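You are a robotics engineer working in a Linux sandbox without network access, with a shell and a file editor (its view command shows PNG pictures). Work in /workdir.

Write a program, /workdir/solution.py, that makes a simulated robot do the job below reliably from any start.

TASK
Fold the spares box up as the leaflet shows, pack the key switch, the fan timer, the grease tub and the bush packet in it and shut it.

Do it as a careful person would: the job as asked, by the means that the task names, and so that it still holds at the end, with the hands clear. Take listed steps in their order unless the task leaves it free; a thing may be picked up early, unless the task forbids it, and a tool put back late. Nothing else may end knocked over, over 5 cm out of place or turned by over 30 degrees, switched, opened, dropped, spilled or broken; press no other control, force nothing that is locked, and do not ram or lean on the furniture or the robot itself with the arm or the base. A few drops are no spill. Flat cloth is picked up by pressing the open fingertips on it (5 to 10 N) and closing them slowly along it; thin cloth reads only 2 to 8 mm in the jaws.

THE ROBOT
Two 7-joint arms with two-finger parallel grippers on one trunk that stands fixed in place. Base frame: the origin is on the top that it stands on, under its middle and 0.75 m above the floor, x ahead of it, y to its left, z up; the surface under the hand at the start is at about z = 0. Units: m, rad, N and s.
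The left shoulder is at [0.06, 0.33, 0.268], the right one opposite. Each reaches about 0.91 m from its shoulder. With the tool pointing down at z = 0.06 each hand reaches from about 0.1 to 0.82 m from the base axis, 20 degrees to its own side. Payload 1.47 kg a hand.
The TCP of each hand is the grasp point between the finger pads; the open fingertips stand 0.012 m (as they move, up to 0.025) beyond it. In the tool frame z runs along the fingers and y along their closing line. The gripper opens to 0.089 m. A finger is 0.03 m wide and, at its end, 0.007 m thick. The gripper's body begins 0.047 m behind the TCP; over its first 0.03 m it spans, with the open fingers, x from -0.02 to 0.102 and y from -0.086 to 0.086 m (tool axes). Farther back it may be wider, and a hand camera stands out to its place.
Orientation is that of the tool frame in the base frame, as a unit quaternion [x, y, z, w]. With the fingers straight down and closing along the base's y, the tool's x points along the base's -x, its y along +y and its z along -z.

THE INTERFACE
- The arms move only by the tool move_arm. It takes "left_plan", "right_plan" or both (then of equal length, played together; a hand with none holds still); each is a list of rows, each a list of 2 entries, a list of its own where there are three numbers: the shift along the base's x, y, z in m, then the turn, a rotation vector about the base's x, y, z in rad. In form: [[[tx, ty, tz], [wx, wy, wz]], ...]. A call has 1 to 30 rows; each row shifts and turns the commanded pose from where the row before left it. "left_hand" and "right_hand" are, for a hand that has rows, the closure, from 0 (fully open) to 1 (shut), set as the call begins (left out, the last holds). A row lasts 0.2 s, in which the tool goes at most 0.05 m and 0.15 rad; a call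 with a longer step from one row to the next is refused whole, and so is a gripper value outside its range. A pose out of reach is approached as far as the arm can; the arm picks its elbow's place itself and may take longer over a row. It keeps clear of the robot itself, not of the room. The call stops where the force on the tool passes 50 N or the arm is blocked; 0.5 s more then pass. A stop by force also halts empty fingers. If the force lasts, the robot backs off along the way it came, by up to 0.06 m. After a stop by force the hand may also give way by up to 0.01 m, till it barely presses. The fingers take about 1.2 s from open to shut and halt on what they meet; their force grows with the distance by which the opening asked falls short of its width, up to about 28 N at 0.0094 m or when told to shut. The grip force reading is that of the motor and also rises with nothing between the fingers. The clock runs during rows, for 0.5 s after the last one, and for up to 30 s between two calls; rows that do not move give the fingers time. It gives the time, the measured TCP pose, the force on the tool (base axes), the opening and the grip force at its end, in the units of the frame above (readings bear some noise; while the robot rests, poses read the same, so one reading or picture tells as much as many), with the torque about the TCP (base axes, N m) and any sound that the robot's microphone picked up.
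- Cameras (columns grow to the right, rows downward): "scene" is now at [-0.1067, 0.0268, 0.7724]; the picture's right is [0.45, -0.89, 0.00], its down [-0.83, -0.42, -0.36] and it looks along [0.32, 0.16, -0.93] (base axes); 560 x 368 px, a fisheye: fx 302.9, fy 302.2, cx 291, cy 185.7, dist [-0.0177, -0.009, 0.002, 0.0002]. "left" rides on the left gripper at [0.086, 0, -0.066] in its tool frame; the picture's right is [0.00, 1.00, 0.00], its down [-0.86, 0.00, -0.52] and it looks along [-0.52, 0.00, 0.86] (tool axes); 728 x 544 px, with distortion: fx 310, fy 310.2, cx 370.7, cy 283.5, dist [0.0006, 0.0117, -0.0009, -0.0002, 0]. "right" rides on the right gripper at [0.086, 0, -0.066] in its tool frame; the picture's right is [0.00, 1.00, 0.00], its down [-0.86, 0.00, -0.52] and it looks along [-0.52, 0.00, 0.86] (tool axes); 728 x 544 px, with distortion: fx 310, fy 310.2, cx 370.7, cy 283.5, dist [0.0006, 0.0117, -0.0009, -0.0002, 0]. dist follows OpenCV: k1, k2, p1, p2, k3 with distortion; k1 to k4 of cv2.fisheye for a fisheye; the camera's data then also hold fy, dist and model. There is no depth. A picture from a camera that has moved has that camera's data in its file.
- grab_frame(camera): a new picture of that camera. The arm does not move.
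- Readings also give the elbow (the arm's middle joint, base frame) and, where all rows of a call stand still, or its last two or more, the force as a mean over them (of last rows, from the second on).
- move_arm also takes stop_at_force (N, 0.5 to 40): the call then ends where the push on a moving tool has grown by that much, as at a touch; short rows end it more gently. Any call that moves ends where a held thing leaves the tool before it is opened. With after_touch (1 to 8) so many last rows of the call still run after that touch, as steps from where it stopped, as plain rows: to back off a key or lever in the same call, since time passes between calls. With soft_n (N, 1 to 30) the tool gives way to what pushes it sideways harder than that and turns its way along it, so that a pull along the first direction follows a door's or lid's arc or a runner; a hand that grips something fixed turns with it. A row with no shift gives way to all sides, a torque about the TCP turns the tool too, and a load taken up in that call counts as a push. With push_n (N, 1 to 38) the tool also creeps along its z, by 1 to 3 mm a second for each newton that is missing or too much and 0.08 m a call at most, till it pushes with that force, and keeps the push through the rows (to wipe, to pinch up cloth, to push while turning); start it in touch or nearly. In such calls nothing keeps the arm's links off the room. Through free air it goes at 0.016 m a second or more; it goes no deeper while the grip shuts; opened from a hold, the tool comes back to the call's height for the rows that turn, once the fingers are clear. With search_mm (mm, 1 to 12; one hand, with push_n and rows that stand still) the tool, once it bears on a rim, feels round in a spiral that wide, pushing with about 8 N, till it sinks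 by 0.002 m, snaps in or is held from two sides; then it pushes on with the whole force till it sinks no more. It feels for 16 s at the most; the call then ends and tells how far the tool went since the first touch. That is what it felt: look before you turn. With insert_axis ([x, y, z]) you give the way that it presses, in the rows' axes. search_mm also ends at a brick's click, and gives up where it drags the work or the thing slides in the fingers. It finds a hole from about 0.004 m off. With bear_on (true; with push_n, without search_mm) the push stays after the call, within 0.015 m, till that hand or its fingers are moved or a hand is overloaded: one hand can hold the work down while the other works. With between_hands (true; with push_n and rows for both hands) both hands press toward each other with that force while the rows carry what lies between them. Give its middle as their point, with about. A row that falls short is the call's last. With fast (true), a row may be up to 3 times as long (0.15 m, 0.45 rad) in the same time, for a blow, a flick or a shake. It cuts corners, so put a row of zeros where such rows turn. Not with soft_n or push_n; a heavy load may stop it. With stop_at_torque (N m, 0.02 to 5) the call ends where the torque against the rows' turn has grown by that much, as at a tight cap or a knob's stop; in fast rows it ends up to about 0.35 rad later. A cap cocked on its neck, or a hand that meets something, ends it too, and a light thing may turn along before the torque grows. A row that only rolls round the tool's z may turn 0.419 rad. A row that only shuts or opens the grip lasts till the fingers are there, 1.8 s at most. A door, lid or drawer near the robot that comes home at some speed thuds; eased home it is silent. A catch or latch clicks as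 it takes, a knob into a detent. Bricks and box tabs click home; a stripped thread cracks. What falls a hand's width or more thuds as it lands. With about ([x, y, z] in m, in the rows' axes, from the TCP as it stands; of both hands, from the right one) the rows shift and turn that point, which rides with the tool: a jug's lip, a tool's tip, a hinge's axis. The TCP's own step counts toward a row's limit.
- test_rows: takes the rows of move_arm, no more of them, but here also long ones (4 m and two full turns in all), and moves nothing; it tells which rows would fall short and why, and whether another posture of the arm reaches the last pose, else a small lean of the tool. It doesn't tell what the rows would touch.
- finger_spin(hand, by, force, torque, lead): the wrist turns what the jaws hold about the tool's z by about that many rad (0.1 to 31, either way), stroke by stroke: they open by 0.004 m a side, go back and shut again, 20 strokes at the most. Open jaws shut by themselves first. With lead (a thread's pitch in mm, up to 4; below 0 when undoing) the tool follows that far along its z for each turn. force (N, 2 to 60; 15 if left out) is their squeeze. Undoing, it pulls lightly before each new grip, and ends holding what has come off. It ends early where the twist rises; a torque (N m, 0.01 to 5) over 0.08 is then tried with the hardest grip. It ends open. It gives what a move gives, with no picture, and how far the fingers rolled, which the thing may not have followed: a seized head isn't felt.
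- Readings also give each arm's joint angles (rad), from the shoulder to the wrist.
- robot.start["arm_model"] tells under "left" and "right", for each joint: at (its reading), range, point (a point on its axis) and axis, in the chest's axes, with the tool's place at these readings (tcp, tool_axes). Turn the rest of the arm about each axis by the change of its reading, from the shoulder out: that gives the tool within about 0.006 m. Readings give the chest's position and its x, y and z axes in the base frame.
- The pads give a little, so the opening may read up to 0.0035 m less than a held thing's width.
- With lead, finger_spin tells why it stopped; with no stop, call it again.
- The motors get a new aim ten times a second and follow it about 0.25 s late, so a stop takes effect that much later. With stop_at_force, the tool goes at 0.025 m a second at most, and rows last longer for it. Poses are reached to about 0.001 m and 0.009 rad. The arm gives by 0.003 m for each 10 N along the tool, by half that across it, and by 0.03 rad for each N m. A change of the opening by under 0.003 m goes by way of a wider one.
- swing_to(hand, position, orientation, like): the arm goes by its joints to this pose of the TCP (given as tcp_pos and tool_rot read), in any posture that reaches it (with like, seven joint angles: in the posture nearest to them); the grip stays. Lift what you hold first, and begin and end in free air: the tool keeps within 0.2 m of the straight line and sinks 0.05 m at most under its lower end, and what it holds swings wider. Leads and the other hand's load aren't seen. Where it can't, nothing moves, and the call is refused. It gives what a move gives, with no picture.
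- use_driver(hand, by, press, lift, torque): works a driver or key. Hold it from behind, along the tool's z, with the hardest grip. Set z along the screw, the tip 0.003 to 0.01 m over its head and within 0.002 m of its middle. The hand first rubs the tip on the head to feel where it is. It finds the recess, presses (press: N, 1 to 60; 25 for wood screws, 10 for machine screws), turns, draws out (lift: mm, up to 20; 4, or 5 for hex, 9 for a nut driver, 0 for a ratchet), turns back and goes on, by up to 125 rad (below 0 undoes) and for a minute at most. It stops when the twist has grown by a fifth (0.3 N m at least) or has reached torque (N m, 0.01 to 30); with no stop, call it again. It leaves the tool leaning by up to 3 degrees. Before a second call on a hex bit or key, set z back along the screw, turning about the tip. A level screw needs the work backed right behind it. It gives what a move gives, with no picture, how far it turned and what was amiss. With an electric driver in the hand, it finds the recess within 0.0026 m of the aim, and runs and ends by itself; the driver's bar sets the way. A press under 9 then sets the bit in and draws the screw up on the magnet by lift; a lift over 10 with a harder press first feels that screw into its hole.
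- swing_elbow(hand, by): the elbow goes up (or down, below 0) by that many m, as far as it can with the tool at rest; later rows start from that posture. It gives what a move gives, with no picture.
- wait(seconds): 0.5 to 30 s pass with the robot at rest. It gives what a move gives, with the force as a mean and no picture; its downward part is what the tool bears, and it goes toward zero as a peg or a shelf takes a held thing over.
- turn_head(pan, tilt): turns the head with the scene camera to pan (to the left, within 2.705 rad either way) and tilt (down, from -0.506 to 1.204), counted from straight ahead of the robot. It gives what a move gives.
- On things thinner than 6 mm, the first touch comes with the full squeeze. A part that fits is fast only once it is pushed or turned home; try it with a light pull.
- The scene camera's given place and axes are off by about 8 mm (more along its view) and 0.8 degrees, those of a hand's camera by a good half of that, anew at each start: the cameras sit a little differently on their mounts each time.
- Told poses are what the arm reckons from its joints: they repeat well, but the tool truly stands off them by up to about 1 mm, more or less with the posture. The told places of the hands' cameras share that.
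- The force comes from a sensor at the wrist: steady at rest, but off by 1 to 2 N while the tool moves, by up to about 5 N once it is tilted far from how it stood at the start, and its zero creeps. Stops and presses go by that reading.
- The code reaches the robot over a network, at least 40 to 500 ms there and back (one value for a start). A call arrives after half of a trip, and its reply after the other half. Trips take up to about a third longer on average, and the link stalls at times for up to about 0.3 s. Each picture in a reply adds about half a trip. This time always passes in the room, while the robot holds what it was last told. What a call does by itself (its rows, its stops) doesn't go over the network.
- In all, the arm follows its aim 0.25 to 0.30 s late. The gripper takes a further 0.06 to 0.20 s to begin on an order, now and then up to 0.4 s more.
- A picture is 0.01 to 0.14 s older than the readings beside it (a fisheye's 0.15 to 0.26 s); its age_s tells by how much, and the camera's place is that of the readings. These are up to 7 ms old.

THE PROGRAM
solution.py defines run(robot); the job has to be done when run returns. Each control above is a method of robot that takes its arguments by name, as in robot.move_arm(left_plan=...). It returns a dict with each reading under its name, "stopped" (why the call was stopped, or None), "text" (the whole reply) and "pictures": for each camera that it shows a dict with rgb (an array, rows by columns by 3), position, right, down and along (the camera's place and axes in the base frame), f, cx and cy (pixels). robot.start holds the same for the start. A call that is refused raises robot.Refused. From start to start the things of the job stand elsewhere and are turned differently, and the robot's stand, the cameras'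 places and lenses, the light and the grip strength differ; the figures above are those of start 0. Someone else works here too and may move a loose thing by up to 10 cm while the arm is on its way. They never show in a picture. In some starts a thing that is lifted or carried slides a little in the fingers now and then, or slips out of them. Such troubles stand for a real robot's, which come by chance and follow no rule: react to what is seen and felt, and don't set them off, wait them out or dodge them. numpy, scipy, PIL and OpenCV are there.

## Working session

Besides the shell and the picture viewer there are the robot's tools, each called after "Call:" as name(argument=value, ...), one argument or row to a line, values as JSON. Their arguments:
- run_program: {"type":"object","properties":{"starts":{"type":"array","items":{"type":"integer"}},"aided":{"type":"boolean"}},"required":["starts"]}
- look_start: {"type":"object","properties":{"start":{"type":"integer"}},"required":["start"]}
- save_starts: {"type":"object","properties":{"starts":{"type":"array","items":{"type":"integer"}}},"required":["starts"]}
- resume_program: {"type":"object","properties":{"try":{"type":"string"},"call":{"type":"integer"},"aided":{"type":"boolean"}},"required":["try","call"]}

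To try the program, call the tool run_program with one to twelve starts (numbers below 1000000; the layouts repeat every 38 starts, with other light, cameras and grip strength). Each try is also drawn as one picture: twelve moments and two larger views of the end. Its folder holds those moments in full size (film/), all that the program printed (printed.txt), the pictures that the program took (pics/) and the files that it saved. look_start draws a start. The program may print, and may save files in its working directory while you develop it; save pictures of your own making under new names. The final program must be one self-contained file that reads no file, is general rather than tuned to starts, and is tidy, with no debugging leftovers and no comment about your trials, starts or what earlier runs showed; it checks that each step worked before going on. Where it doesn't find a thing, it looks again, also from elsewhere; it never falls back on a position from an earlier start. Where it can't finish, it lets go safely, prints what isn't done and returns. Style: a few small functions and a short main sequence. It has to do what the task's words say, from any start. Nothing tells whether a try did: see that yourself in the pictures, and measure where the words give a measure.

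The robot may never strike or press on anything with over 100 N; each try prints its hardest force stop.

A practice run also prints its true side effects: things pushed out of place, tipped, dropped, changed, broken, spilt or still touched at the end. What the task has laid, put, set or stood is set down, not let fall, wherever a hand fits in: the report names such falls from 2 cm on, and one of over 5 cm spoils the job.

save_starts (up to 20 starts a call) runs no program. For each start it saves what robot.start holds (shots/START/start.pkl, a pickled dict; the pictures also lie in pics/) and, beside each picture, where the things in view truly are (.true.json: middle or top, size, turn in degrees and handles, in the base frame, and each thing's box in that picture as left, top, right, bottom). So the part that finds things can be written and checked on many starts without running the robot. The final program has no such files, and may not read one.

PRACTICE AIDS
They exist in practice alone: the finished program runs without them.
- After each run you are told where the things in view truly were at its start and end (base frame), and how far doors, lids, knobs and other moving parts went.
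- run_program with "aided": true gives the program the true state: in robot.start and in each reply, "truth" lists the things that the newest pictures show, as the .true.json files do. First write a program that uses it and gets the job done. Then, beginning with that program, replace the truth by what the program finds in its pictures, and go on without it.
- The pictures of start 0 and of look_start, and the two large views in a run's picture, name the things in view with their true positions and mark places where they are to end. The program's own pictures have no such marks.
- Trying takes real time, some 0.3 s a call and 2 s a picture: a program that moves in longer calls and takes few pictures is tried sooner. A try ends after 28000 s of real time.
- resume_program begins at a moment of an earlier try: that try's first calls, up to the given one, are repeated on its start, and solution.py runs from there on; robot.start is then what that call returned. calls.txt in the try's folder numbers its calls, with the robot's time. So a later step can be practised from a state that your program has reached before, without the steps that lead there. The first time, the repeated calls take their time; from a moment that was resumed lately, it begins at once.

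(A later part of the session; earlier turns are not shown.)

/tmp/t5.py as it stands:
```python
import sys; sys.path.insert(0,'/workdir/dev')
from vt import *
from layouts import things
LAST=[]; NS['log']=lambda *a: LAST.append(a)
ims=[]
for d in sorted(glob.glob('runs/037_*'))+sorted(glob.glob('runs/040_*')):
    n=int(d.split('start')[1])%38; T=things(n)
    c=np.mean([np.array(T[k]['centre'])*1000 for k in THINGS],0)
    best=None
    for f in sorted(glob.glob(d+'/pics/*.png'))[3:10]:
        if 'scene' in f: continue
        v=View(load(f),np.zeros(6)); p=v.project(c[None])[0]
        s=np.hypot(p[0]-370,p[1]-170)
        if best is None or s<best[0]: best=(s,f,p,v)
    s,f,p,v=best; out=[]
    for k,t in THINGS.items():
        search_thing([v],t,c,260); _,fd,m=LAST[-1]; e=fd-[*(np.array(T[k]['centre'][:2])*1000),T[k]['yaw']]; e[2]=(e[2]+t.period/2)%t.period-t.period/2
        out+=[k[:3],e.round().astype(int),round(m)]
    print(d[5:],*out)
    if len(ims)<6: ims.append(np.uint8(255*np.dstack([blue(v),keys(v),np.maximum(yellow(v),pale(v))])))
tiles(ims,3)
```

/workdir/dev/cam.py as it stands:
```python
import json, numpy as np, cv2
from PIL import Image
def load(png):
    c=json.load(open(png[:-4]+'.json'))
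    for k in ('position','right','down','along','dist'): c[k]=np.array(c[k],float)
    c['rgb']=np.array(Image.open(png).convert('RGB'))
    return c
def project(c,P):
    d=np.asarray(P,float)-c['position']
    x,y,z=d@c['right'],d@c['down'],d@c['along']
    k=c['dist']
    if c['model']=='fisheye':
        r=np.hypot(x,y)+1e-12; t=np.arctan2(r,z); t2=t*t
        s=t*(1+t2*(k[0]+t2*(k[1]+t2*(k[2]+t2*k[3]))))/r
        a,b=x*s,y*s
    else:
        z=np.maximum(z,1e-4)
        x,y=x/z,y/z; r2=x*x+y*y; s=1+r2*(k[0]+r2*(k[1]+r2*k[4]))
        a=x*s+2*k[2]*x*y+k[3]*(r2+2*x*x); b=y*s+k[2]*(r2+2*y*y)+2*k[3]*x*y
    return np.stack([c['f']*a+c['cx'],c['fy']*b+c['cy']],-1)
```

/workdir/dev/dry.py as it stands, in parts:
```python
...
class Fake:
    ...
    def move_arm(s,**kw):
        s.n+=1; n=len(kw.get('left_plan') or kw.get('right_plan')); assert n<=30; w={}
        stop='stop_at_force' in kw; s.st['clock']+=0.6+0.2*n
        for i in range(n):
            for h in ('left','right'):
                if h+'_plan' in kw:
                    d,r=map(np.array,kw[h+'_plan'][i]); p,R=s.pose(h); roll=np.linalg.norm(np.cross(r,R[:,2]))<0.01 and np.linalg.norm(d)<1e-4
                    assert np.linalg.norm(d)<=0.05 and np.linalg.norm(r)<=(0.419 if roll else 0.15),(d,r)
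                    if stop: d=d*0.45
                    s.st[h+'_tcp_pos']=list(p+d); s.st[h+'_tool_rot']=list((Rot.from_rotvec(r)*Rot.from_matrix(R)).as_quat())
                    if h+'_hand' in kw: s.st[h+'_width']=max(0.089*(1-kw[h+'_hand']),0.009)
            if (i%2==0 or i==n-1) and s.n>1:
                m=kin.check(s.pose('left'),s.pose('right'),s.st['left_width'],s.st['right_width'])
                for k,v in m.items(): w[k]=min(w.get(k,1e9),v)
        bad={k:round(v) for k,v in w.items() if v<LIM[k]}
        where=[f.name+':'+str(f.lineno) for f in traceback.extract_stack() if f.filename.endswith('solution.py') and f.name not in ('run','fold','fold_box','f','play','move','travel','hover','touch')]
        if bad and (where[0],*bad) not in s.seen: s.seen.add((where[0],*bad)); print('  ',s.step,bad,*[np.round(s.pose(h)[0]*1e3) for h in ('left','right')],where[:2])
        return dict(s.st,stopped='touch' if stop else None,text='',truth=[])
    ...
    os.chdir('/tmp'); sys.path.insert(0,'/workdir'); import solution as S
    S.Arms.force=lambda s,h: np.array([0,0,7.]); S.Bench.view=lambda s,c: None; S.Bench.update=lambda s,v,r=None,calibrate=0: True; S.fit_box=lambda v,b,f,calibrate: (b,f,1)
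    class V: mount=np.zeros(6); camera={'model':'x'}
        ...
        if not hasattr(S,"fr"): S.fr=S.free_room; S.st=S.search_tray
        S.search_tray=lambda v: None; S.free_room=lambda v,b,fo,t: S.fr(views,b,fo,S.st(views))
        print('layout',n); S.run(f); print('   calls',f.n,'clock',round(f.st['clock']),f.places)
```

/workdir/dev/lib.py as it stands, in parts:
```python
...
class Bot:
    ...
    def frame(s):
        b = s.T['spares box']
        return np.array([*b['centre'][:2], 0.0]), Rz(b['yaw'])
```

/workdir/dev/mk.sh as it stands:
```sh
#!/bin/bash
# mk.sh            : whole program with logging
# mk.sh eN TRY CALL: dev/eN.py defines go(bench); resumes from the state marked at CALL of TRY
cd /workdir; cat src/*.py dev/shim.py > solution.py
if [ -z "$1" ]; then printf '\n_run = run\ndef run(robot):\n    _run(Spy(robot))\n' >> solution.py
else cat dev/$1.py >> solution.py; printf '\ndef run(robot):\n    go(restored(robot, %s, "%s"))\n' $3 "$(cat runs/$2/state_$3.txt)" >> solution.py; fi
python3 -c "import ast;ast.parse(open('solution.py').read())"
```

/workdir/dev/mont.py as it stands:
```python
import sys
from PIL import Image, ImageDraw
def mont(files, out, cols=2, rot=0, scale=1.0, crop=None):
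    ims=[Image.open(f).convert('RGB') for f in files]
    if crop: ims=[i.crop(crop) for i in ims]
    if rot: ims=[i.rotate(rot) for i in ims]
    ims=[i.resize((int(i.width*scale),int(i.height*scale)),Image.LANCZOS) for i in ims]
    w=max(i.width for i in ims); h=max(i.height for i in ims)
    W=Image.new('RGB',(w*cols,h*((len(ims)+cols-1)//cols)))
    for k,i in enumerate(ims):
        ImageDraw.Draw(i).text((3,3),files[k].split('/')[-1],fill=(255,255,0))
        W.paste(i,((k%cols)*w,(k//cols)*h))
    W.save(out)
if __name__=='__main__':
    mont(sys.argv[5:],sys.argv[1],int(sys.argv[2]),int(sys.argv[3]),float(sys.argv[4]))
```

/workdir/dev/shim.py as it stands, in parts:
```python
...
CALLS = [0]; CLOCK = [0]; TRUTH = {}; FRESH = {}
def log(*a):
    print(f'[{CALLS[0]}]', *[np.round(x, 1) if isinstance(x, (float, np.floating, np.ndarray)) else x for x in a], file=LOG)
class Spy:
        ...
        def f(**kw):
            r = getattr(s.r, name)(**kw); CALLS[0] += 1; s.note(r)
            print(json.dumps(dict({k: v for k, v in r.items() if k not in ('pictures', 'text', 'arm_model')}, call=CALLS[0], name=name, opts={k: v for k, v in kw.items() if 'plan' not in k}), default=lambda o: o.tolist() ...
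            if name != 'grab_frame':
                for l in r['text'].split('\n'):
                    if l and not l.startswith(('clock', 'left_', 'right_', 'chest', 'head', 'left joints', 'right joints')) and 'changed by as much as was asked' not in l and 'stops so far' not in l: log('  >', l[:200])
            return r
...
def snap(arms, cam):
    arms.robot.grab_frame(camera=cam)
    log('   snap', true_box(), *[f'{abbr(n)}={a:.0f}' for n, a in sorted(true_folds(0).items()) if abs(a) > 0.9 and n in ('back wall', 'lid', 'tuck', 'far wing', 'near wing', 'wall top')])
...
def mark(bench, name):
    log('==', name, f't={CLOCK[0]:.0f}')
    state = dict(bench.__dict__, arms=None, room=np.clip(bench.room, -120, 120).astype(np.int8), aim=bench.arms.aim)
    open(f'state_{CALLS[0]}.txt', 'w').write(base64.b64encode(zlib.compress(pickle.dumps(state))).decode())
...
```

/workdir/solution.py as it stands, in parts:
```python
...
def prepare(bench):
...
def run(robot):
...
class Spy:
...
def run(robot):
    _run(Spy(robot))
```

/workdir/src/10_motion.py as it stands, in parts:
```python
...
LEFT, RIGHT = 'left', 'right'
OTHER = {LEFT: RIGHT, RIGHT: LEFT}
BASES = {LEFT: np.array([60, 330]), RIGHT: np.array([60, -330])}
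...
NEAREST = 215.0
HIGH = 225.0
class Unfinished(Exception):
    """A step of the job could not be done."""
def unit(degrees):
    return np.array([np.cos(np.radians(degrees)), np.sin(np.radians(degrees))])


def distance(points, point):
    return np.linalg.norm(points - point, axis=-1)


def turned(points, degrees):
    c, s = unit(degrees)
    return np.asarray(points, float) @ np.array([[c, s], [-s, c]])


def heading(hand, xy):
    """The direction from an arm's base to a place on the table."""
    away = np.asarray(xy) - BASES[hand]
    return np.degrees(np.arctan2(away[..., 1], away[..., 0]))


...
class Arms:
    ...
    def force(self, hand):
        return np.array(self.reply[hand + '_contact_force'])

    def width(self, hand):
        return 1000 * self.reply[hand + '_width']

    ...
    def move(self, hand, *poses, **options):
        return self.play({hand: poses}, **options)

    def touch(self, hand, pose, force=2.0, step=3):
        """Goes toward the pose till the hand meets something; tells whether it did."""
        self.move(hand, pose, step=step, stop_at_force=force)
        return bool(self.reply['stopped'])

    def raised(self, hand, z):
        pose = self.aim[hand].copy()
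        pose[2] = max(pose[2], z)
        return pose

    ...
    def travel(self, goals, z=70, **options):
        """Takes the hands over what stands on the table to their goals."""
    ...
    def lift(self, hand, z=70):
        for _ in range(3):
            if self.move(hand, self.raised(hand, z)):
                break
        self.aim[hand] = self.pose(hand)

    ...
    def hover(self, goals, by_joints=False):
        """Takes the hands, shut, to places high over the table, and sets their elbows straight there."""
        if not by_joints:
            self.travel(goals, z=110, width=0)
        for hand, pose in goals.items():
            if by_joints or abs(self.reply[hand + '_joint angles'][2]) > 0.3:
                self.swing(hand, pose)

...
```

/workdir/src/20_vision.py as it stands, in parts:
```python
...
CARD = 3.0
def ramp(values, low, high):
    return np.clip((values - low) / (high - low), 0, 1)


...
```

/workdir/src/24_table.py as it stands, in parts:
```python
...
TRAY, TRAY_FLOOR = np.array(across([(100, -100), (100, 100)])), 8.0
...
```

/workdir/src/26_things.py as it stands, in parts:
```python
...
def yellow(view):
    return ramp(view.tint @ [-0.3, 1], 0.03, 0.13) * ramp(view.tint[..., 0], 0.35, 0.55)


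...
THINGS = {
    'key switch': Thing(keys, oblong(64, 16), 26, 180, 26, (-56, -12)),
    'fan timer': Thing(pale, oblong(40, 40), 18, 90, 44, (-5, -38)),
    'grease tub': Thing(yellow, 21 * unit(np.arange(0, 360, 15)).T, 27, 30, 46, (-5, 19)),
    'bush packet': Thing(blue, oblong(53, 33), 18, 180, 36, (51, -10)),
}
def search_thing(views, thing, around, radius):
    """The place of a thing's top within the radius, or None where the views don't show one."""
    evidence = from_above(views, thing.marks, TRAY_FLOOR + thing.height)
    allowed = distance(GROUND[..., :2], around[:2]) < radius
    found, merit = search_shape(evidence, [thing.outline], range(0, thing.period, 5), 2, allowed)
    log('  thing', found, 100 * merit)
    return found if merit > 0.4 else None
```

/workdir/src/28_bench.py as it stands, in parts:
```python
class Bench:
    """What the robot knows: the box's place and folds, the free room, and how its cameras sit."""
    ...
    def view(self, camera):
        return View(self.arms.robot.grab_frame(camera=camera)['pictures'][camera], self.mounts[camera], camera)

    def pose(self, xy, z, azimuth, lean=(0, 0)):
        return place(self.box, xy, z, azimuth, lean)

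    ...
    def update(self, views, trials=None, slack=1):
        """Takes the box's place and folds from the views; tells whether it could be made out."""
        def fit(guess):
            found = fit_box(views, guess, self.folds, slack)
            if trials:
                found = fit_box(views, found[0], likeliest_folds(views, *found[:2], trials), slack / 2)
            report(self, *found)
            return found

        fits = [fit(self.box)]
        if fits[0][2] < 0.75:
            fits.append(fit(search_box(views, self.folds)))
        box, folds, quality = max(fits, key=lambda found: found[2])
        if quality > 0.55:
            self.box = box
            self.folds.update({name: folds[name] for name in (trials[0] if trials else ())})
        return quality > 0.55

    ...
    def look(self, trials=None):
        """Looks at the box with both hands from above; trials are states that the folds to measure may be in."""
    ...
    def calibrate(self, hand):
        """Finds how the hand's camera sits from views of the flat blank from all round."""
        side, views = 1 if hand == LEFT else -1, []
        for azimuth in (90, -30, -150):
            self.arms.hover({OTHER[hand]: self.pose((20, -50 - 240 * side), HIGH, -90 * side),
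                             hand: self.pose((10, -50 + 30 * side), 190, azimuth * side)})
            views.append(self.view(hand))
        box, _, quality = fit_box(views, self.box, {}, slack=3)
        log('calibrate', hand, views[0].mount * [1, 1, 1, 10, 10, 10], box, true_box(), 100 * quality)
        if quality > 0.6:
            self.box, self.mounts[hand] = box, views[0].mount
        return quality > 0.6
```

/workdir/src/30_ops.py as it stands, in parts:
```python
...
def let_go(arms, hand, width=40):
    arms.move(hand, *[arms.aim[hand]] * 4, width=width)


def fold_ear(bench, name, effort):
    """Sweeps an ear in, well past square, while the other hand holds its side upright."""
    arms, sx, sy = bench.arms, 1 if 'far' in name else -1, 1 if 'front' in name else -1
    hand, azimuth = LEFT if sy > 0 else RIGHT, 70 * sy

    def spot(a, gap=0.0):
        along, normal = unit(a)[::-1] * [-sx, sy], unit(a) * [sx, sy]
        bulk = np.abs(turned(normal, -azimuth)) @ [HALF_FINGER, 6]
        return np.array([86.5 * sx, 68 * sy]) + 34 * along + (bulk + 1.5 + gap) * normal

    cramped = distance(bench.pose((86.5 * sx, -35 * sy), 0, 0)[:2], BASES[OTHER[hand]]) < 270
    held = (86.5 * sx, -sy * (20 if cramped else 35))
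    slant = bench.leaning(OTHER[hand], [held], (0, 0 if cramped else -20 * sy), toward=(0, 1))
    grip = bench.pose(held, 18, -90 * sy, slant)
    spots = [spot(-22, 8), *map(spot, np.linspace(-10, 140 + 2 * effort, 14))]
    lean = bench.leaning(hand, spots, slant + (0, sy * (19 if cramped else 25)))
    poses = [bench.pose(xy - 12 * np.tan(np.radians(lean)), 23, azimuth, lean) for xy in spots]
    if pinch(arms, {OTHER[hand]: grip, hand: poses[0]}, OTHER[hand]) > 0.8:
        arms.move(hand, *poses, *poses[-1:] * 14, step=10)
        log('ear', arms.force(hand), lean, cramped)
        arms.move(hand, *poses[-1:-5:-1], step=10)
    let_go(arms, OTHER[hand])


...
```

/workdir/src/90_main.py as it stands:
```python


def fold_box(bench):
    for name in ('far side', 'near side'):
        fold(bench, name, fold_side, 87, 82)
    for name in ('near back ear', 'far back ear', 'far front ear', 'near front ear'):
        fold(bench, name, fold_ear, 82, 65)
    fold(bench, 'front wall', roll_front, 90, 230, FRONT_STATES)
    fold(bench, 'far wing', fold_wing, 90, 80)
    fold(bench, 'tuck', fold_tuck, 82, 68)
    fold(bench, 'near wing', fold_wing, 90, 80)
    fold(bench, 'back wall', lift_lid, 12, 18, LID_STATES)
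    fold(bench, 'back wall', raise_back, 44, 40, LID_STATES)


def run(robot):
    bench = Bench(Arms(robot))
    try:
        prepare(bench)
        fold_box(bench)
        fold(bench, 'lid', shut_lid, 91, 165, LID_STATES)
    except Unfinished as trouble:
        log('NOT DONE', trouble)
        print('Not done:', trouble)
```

View /tmp/m.png

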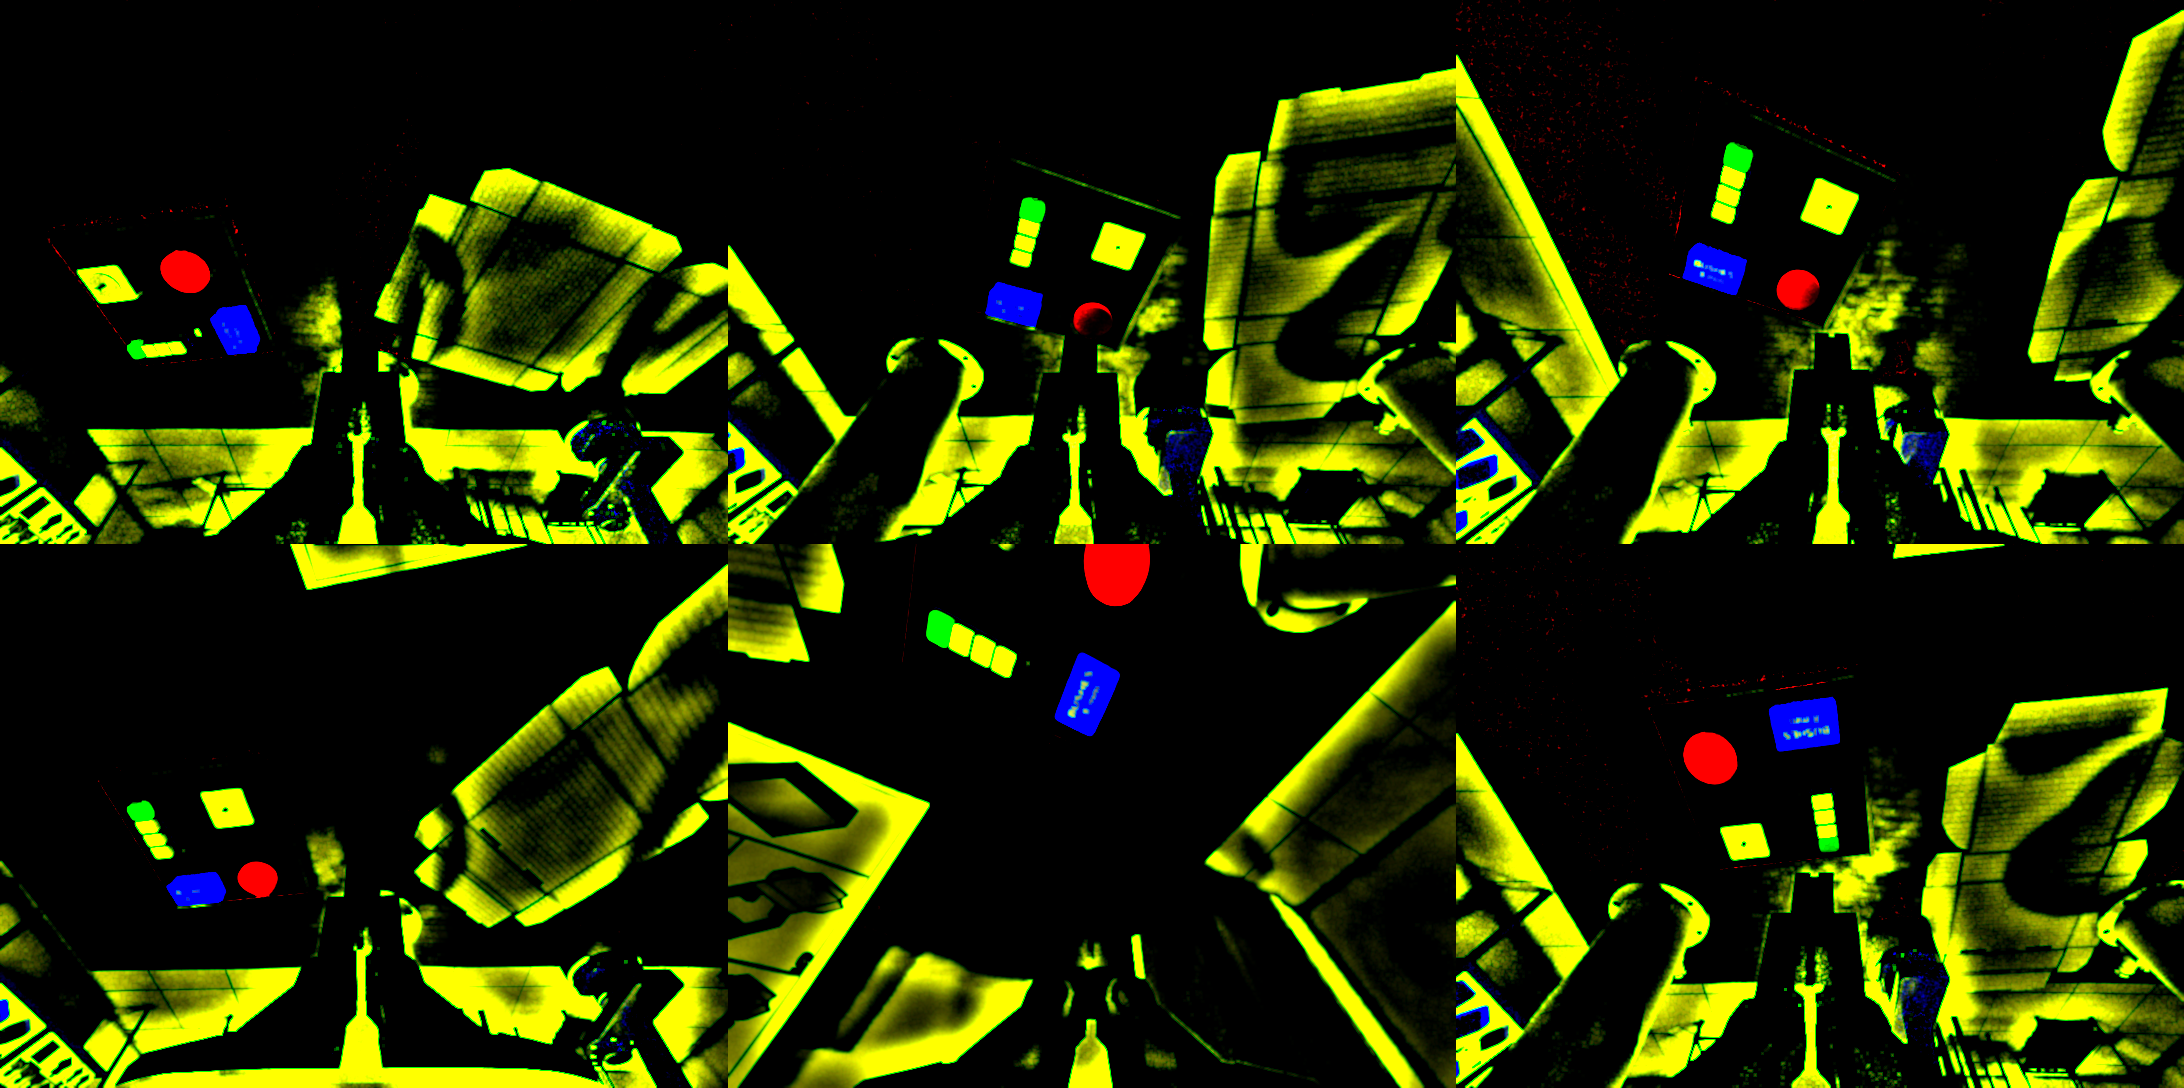

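```bash
cd /workdir && python3 - <<'E'
def sub(f,a,b,n=1):
    s=open(f).read(); assert s.count(a)>=1,(f,a); open(f,'w').write(s.replace(a,b,n))
sub('src/26_things.py',"ramp(view.tint @ [-0.3, 1], 0.03, 0.13) * ramp(view.tint[..., 0], 0.35, 0.55)","ramp(view.tint @ [-0.35, 1], 0.01, 0.07) * ramp(view.tint @ [1, -1], 0.03, 0.12)")
sub('src/26_things.py',"merit > 0.4 ","merit > 0.3 ")
E
python3 /tmp/t5.py | cut -c1-150; cat dev/kin.py
```

```text
037_start39 key [-6 10  1] 45 fan [-5 10  6] 78 gre [-4  7  6] 59 bus [15  9 86] 42
037_start43 key [-7  6 -1] 65 fan [-8  4  9] 81 gre [0 6 4] 43 bus [ -1  -5 -76] 47
037_start54 key [-2 -2  3] 73 fan [-5 -1 -2] 90 gre [-3 -1  8] 73 bus [ -6 -11 -72] 43
037_start59 key [ 2  1 -7] 38 fan [  0   4 -12] 82 gre [10  0  8] 49 bus [ 10 -15  78] 42
037_start60 key [4 0 6] 79 fan [ 96  29 -39] 44 gre [ 8  2 11] 70 bus [ 3 -1  1] 80
037_start65 key [0 5 2] 68 fan [-5 10  7] 77 gre [5 8 7] 65 bus [ 5  3 -3] 67
037_start69 key [ 1 -6 -2] 71 fan [-1 -5 -7] 76 gre [ 1 -5 13] 97 bus [ 2 -6 -2] 75
037_start75 key [3 6 2] 71 fan [4 6 2] 64 gre [7 4 2] 55 bus [ 2 10  2] 36
040_start2 key [ -6  11 -13] 46 fan [-6  7  2] 83 gre [-3  7  2] 79 bus [-6  9  2] 39
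040_start22 key [-4 -4 -4] 74 fan [ 84  21 -39] 45 gre [ 0 -2 -9] 56 bus [-5 -5 -4] 80
040_start37 key [-9  6  2] 50 fan [-8 10 -3] 50 gre [-5  8  2] 42 bus [ 6 -6  2] 37
040_start5 key [-3 -6 -1] 71 fan [-4 -4 -1] 88 gre [ 8 -6  4] 60 bus [  3 -17 -76] 49
"""Rough arm model: IK with J3 = 0 and sphere clearances."""
import numpy as np
from scipy.spatial.transform import Rotation as Rot
def tool(az, lx=0, ly=0):
    return (Rot.from_rotvec(np.radians([-ly, lx, 0])) * Rot.from_euler('z', az, degrees=True)).as_matrix() @ np.diag([1., -1, -1])
SH = {'left': np.array([0.06, 0.33, 0.268]), 'right': np.array([0.06, -0.33, 0.268])}
L1, L2 = np.hypot(0.293, 0.0525), np.hypot(0.3425, 0.0775)
def arm(h, tcp, R):
    """returns dict of joint points, J4, J7"""
    S = SH[h]; z = R[:, 2]; P7 = tcp - z * 0.247
    g = S - P7; g[2] = 0; g = g - z * (g @ z); g /= np.linalg.norm(g)
    for _ in range(12):
        W = P7 + 0.076 * g
        d = W - S; D = np.linalg.norm(d); e = d / D
        rad = np.array([d[0], d[1], 0]); rad /= np.linalg.norm(rad)
        n = np.cross([0, 0, 1], rad); up = np.cross(e, n)
        a = np.clip((L1**2 - L2**2 + D * D) / (2 * D), -L1, L1)
        E = S + a * e + np.sqrt(L1**2 - a * a) * up
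        f = (W - E) / L2
        ang = np.arctan2(0.0775, 0.3425)
        f5 = Rot.from_rotvec(n * ang).apply(f)
        K = W - f5 * 0.3425
        g2 = -(f5 - z * (f5 @ z))
        if np.linalg.norm(g2) > 1e-3:
            g2 /= np.linalg.norm(g2)
            if g2 @ g < -0.3: g2 = -g2
            g = g * 0.5 + g2 * 0.5; g /= np.linalg.norm(g)
    inner = np.arccos(np.clip((L1**2 + L2**2 - D * D) / (2 * L1 * L2), -1, 1))
    j4 = np.pi - inner + np.arctan2(0.0525, 0.293) + ang
    j7 = np.degrees(np.arccos(np.clip(-g @ R[:, 0], -1, 1)))
    return dict(S=S, E=E, K=K, W=W, P7=P7, j4=j4, j7=j7, D=D)
def seg(a, b, r, n): return [[*(a + (b - a) * t), r] for t in np.linspace(0, 1, n)]
def spheres(h, tcp, R, width=0.0):
    k = arm(h, tcp, R); T = lambda *p: tcp + R @ np.array(p)
    body = seg(k['S'] * [1, 1, 0], k['S'], 0.06, 8) + seg(k['S'], k['E'], 0.06, 8)
    fore = seg(k['K'], k['W'], 0.048, 10) + seg(k['W'], k['P7'], 0.05, 3) + seg(k['P7'], T(0, 0, -0.15), 0.043, 4)
    hand = []
    for y in (-0.017, 0.017): hand += seg(T(0, y, -0.075), T(0, y, -0.13), 0.033, 3)
    hand += [[*T(0.086, 0, -0.075), 0.02], [*T(0.06, 0, -0.1), 0.012]]
    for s in (-1, 1):
        hand += seg(T(0, s * (width / 2 + 0.003), 0.01), T(0, s * (width / 2 + 0.008), -0.03), 0.012, 3)
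        hand += [[*T(0, s * (width * 0.45 + 0.03), -0.055), 0.015]]
    return np.array(body), np.array(fore), np.array(hand), k
def gap(a, b):
    return (np.linalg.norm(a[:, None, :3] - b[None, :, :3], axis=2) - a[:, None, 3] - b[None, :, 3]).min()
POLE = np.array(seg(np.array([0, 0, 0.]), np.array([0, 0, 0.6]), 0.03, 20))
def check(L, Rr, wl=0, wr=0):
    """L, Rr: (tcp, R). returns dict of margins in mm / deg"""
    lb, lf, lh, lk = spheres('left', *L, wl); rb, rf, rh, rk = spheres('right', *Rr, wr)
    l, r = np.vstack([lf, lh]), np.vstack([rf, rh])
    return dict(arms=1e3 * min(gap(l, r), gap(l, rb), gap(r, lb)), hands=1e3 * gap(lh, rh), ownL=1e3 * gap(lh, lb[:8]), ownR=1e3 * gap(rh, rb[:8]),
                pole=1e3 * min(gap(l, POLE), gap(r, POLE)), j4L=np.degrees(3.159 - lk['j4']), j4R=np.degrees(3.159 - rk['j4']), j7L=175 - lk['j7'], j7R=175 - rk['j7'])
if __name__ == '__main__':
    A = np.array; far = (A([0.3, 0.35, 0.25]), tool(180))
    pr = lambda t, d: print(t, {k: round(float(v)) for k, v in d.items()})
    k = arm('right', A([0.3, -0.15, 0.03]), tool(0)); print(k['j4'], k['j7'], k['E'], '(2.852, 39)')
    k = arm('right', A([0.4526, -0.094, 0.2367]), tool(180)); print(k['j4'], k['j7'], k['E'], '(2.063, 149, .095 -.309 .563)')
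    for p, R in (([0.234, -0.277], tool(180)), ([0.23, -0.278], tool(90)), ([0.186, -0.291], tool(180, 24, 7)), ([0.153, -0.302], tool(0, 24, 7)), ([0.124, 0], tool(180)), ([0.074, 0], tool(0))):
        pr(p, check(far, (A([*p, 0.03]), R)))
    Rr = (A([0.3, -0.15, 0.03]), tool(0))
    pr('hh', check((A([0.3, -0.072, 0.03]), tool(180)), Rr))
    pr('hh2', check((A([0.168, -0.134, 0.03]), tool(180)), Rr))
    pr('ob', check((A([0.146, -0.236, 0.03]), tool(180)), (A([0.3, -0.55, 0.25]), tool(180))))
```

```bash
cd /workdir && cat > src/40_pack.py <<'E'


CARRY = 72.0
PARKED = {LEFT: np.array([260, 540, HIGH, 90, 0, 0]), RIGHT: np.array([260, -420, HIGH, -90, 0, 0])}


def within(frame, half, found):
    return np.all(np.abs(turned(found[:2] - frame[:2], -frame[2])) < half)


def grip_azimuths(hand, found, period):
    """The ways in which a hand can take a thing, the one with most room for its camera first."""
    def cost(azimuth):
        room = distance(np.array([*BASES.values(), (0, 0)]), found[:2] + 100 * unit(azimuth)).min()
        return max(200 - room, 0) + abs(azimuth - 90) / 10

    azimuths = np.arange(found[2] % period - 180, 180, period)
    return sorted(azimuths[(np.abs(azimuths) < 130) & (np.abs(azimuths - heading(hand, found[:2])) < 155)], key=cost)


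def find_thing(bench, thing, around, attempt):
    """Looks for a thing near a place, from another side at each attempt."""
    bearing = heading(LEFT, around[:2])
    spot = BASES[LEFT] + max(distance(around[:2], BASES[LEFT]) + 40, 240) * unit(bearing)
    azimuth = bearing + (0, -70, 60)[attempt % 3]
    bench.arms.hover({LEFT: np.array([min(spot[0], 380), spot[1], HIGH, azimuth, 0, 0]), RIGHT: PARKED[RIGHT]})
    return search_thing([bench.view(LEFT)], thing, around, 230)


def reach_for(bench, thing, found, attempt):
    """Brings the handier hand over a thing, looking again till it is there; gives that hand and its grip."""
    for _ in range(4):
        if found is None:
            break
        cramped = distance(found[:2], BASES[LEFT]) < NEAREST and distance(found[:2], BASES[RIGHT]) < 770
        hand = RIGHT if cramped else LEFT
        azimuths = grip_azimuths(hand, found, thing.period)
        above = np.array([*found[:2], 130, azimuths[attempt % len(azimuths)], 0, 0])
        bench.arms.travel({hand: above, OTHER[hand]: PARKED[OTHER[hand]]}, z=190, width={hand: 89, OTHER[hand]: 0})
        found = search_thing([bench.view(hand)], thing, found, 150)
        if found is not None:
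            twist = (found[2] - above[3] + thing.period / 2) % thing.period - thing.period / 2
            if distance(found[:2], above[:2]) < 20 and abs(twist) < 20:
                floor = TRAY_FLOOR if within(bench.tray, 100, found) else CARD
                return hand, np.array([*found[:2], floor + 6, above[3] + twist, 0, 0])
    return LEFT, None


def take(arms, hand, grip, width):
    """Grips a thing of this width from above and lifts it; tells whether it is in the jaws."""
    arms.move(hand, *[grip + [0, 0, 35, 0, 0, 0]] * 2, width=width + 22)
    arms.touch(hand, grip, force=4, step=5)
    log('down', grip, arms.pose(hand)[2], arms.force(hand))
    if arms.pose(hand)[2] < grip[2] + 7:
        arms.move(hand, *[arms.aim[hand]] * 5, width=0)
        log('grip', arms.width(hand), arms.force(hand))
        if abs(arms.width(hand) - width) < 6:
            arms.move(hand, arms.raised(hand, CARRY), step=15)
            return abs(arms.width(hand) - width) < 6
        let_go(arms, hand, width + 22)
    return False


def set_down(arms, hand, pose, width):
    """Carries what the hand holds to the pose and lets go once it stands there; tells whether it does."""
    arms.move(hand, np.array([*pose[:2], CARRY, *pose[3:]]), step=25)
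    log('carried', arms.width(hand), arms.force(hand), arms.pose(hand))
    if abs(arms.width(hand) - width) < 6:
        arms.touch(hand, pose - [0, 0, 9, 0, 0, 0], force=4, step=5)
        log('set', arms.pose(hand)[2] - pose[2], arms.width(hand), arms.force(hand)); snap(arms, hand)
        if abs(arms.width(hand) - width) < 6 and arms.pose(hand)[2] < pose[2] + 12:
            let_go(arms, hand, arms.width(hand) + 8)
            return True
    arms.lift(hand, CARRY)
    return False


def pack(bench, name):
    """Puts one thing in its place in the box."""
    arms, thing, around = bench.arms, THINGS[name], bench.tray
    for attempt in range(6):
        mark(bench, name)
        hand, grip = reach_for(bench, thing, find_thing(bench, thing, around, attempt), attempt)
        truly(name, grip)
        packed = False
        if grip is not None and take(arms, hand, grip, thing.width):
            packed = set_down(arms, hand, bench.pose(thing.slot, CARD + 6, 90), thing.width)
            if not packed and not (arms.width(hand) > 10 and set_down(arms, hand, grip, thing.width)):
                around = arms.pose(hand)
        arms.lift(hand, HIGH)
        bench.look()
        truly(name, bench.pose(thing.slot, 0, 90))
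        if packed:
            return
    raise Unfinished(f'the {name} could not be packed')
E
cat >> dev/shim.py <<'E'
def truly(name, pose):
    t = TRUTH.get(name)
    if t and pose is not None:
        d = turned(np.array(t['centre'][:2]) * 1000 - pose[:2], -pose[3]); per = THINGS[name].period
        log('  truly', name, 'along/across', d, 'yaw', (t['yaw'] - pose[3] + per / 2) % per - per / 2, 'z', t['foot_top_z'], 'tilt', t['tilt'], 'age', CALLS[0] - FRESH[name])
E
python3 - <<'E'
def sub(f,a,b,n=1):
    s=open(f).read(); assert s.count(a)>=1,(f,a); open(f,'w').write(s.replace(a,b,n))
sub('src/90_main.py',"        fold_box(bench)\n","        fold_box(bench)\n        for name in THINGS:\n            pack(bench, name)\n")
sub('src/28_bench.py',"quality > 0.55","quality > 0.6",2)
sub('dev/dry.py',"S.Bench.update=lambda s,v,r=None,calibrate=0: True; S.fit_box=lambda v,b,f,calibrate: (b,f,1)","S.Bench.update=lambda s,v,r=None,slack=0: True; S.fit_box=lambda v,b,f,slack: (b,f,1)\n    S.search_thing=lambda v,t,a,r: [np.array([*(1000*np.array(f.T[k]['centre'][:2])),f.T[k]['yaw']]) for k in S.THINGS if S.THINGS[k] is t][0]\n    S.Arms.width=lambda s,h: S.THINGS[f.step].width if f.step in S.THINGS else 9")
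sub('dev/dry.py',"S.search_tray=lambda v: None;","S.search_tray=lambda v: np.array([*(1000*np.mean([f.T[k]['centre'][:2] for k in S.THINGS],0)),f.T['key switch']['yaw']]);")
sub('dev/dry.py',"if stop: d=d*0.45","if stop and s.step not in S.THINGS: d=d*0.45")
E
bash dev/mk.sh && python3 dev/dry.py 22 31 21 2>&1 | cut -c1-190
```

```text
layout 22
   near front ear {'j7L': -5} [133. -60.  45.] [ 168. -172.   42.] ['fold_ear:761', 'pinch:734']
   near front ear {'j7L': -5} [204. -97.  45.] [ 168. -172.   42.] ['fold_ear:762']
   far wing {'arms': 17} [ 346. -210.   40.] [ 240. -252.    7.] ['fold_wing:820', 'crease:712']
   far wing {'arms': 15} [315.  19. 249.] [ 278. -188.  249.] ['look:569']
   calls 352 clock 671 [(255, -155, 0), (305, -35, -10), (325, -20, 0)]
layout 31
   bush packet {'arms': -17} [260. 540. 249.] [182. 306. 154.] ['pack:1005', 'reach_for:961']
   bush packet {'arms': -3} [260. 540. 249.] [182. 306.  73.] ['pack:1008', 'take:973']
   calls 345 clock 663 [(305, -60, 0), (305, 50, 0), (350, 55, 0)]
layout 21
   near wing {'arms': 18} [391.  51.   7.] [279.  35.  40.] ['fold_wing:823', 'crease:712']
   grease tub {'j4L': -3} [170. 476.  73.] [ 260. -420.  249.] ['pack:1008', 'take:973']
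   calls 345 clock 660 [(285, 180, 0), (305, 200, 0), (350, 200, 0)]
```

```bash
cd /workdir && python3 - <<'E'
def sub(f,a,b,n=1):
    s=open(f).read(); assert s.count(a)>=1,(f,a); open(f,'w').write(s.replace(a,b,n))
sub('src/30_ops.py',"""    hand, azimuth = LEFT if sy > 0 else RIGHT, 70 * sy
""","""    hand = LEFT if sy > 0 else RIGHT
    bearing = heading(hand, bench.pose((120 * sx, 100 * sy), 0, 0)[:2]) - bench.box[2]
    azimuth = sy * min(70, 135 + sy * bearing)
""")
sub('src/40_pack.py',"np.array([260, 540, HIGH, 90, 0, 0])","np.array([130, 730, HIGH, 90, 0, 0])")
E
bash dev/mk.sh && python3 dev/dry.py 22 27 31 23 26 2>&1 | cut -c1-190; python3 dev/mont.py /tmp/m.png 2 0 1.3 runs/037_start69/pics/013_scene.png runs/037_start69/pics/000_scene.png runs/037_start69/pics/005_left.png runs/037_start69/pics/011_left.png
```

```text
layout 22
   near front ear {'j7L': -2} [204. -97.  45.] [ 168. -172.   42.] ['fold_ear:764']
   far wing {'arms': 17} [ 346. -210.   40.] [ 240. -252.    7.] ['fold_wing:822', 'crease:712']
   far wing {'arms': 15} [315.  19. 249.] [ 278. -188.  249.] ['look:569']
   calls 352 clock 674 [(255, -155, 0), (305, -35, -10), (325, -20, 0)]
layout 27
   near front ear {'j7L': -2} [204. -97.  45.] [ 168. -172.   42.] ['fold_ear:764']
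   calls 353 clock 675 [(255, -155, 0), (295, -40, -5), (325, -50, 0)]
layout 31
   bush packet {'arms': -17} [130. 730. 249.] [182. 306. 154.] ['pack:1007', 'reach_for:963']
   bush packet {'arms': -3} [130. 730. 249.] [182. 306.  73.] ['pack:1010', 'take:975']
   calls 345 clock 665 [(305, -60, 0), (305, 50, 0), (350, 55, 0)]
layout 23
   calls 353 clock 681 [(300, -30, 0), (305, 85, 0), (350, 100, 0)]
layout 26
   calls 353 clock 685 [(305, -90, 0), (305, 20, 0), (350, 40, 0)]
```

View /tmp/m.png

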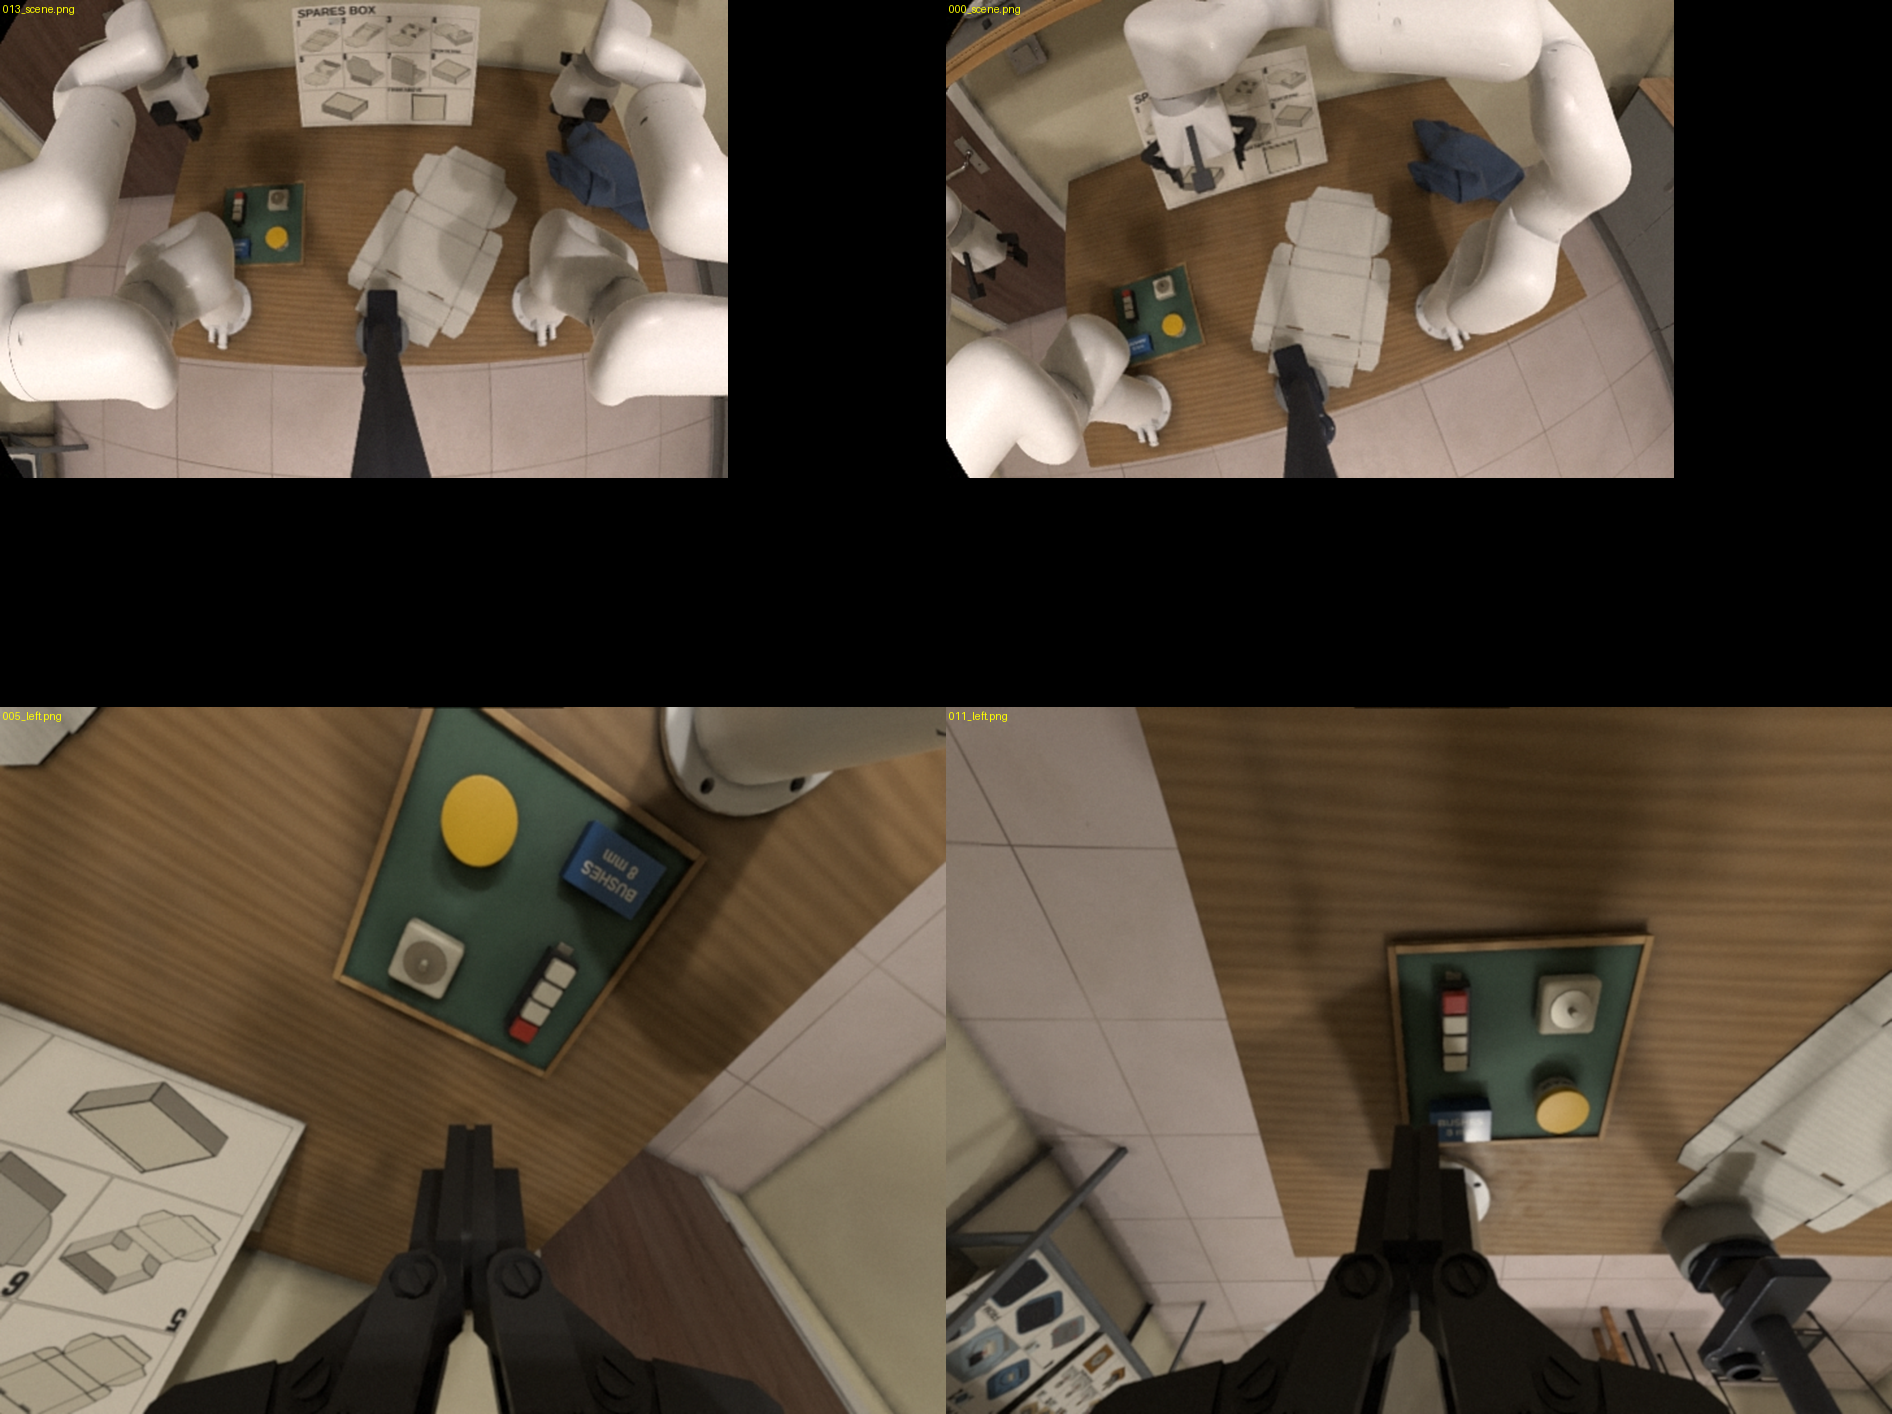

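```bash
cd /workdir && python3 - <<'E'
def sub(f,a,b,n=1):
    s=open(f).read(); assert s.count(a)>=1,(f,a); open(f,'w').write(s.replace(a,b,n))
sub('src/40_pack.py',"np.array([130, 730, HIGH, 90, 0, 0])","np.array([210, 600, HIGH, 90, 0, 0])")
sub('src/40_pack.py',"""        bench.arms.travel({hand: above, OTHER[hand]: PARKED[OTHER[hand]]}, z=190, width={hand: 89, OTHER[hand]: 0})
""","""        bench.arms.travel({hand: above, OTHER[hand]: PARKED[OTHER[hand]]}, z=190,
                          width={hand: thing.width + 22, OTHER[hand]: 0})
""")
sub('src/40_pack.py',"arms.move(hand, *[grip + [0, 0, 35, 0, 0, 0]] * 2, width=width + 22)","arms.move(hand, grip + [0, 0, 35, 0, 0, 0])")
sub('dev/mk.sh','''else cat''','''elif [ -z "$2" ]; then cat dev/$1.py >> solution.py; printf '\\ndef run(robot):\\n    go(Bench(Arms(Spy(robot))))\\n' >> solution.py
else cat''')
E
cat > dev/e12.py <<'E'
def go(bench):
    try:
        prepare(bench)
        for name in THINGS:
            pack(bench, name)
    except Unfinished as trouble:
        log('NOT DONE', trouble)
E
bash dev/mk.sh e12
```

```text
(no output)
```

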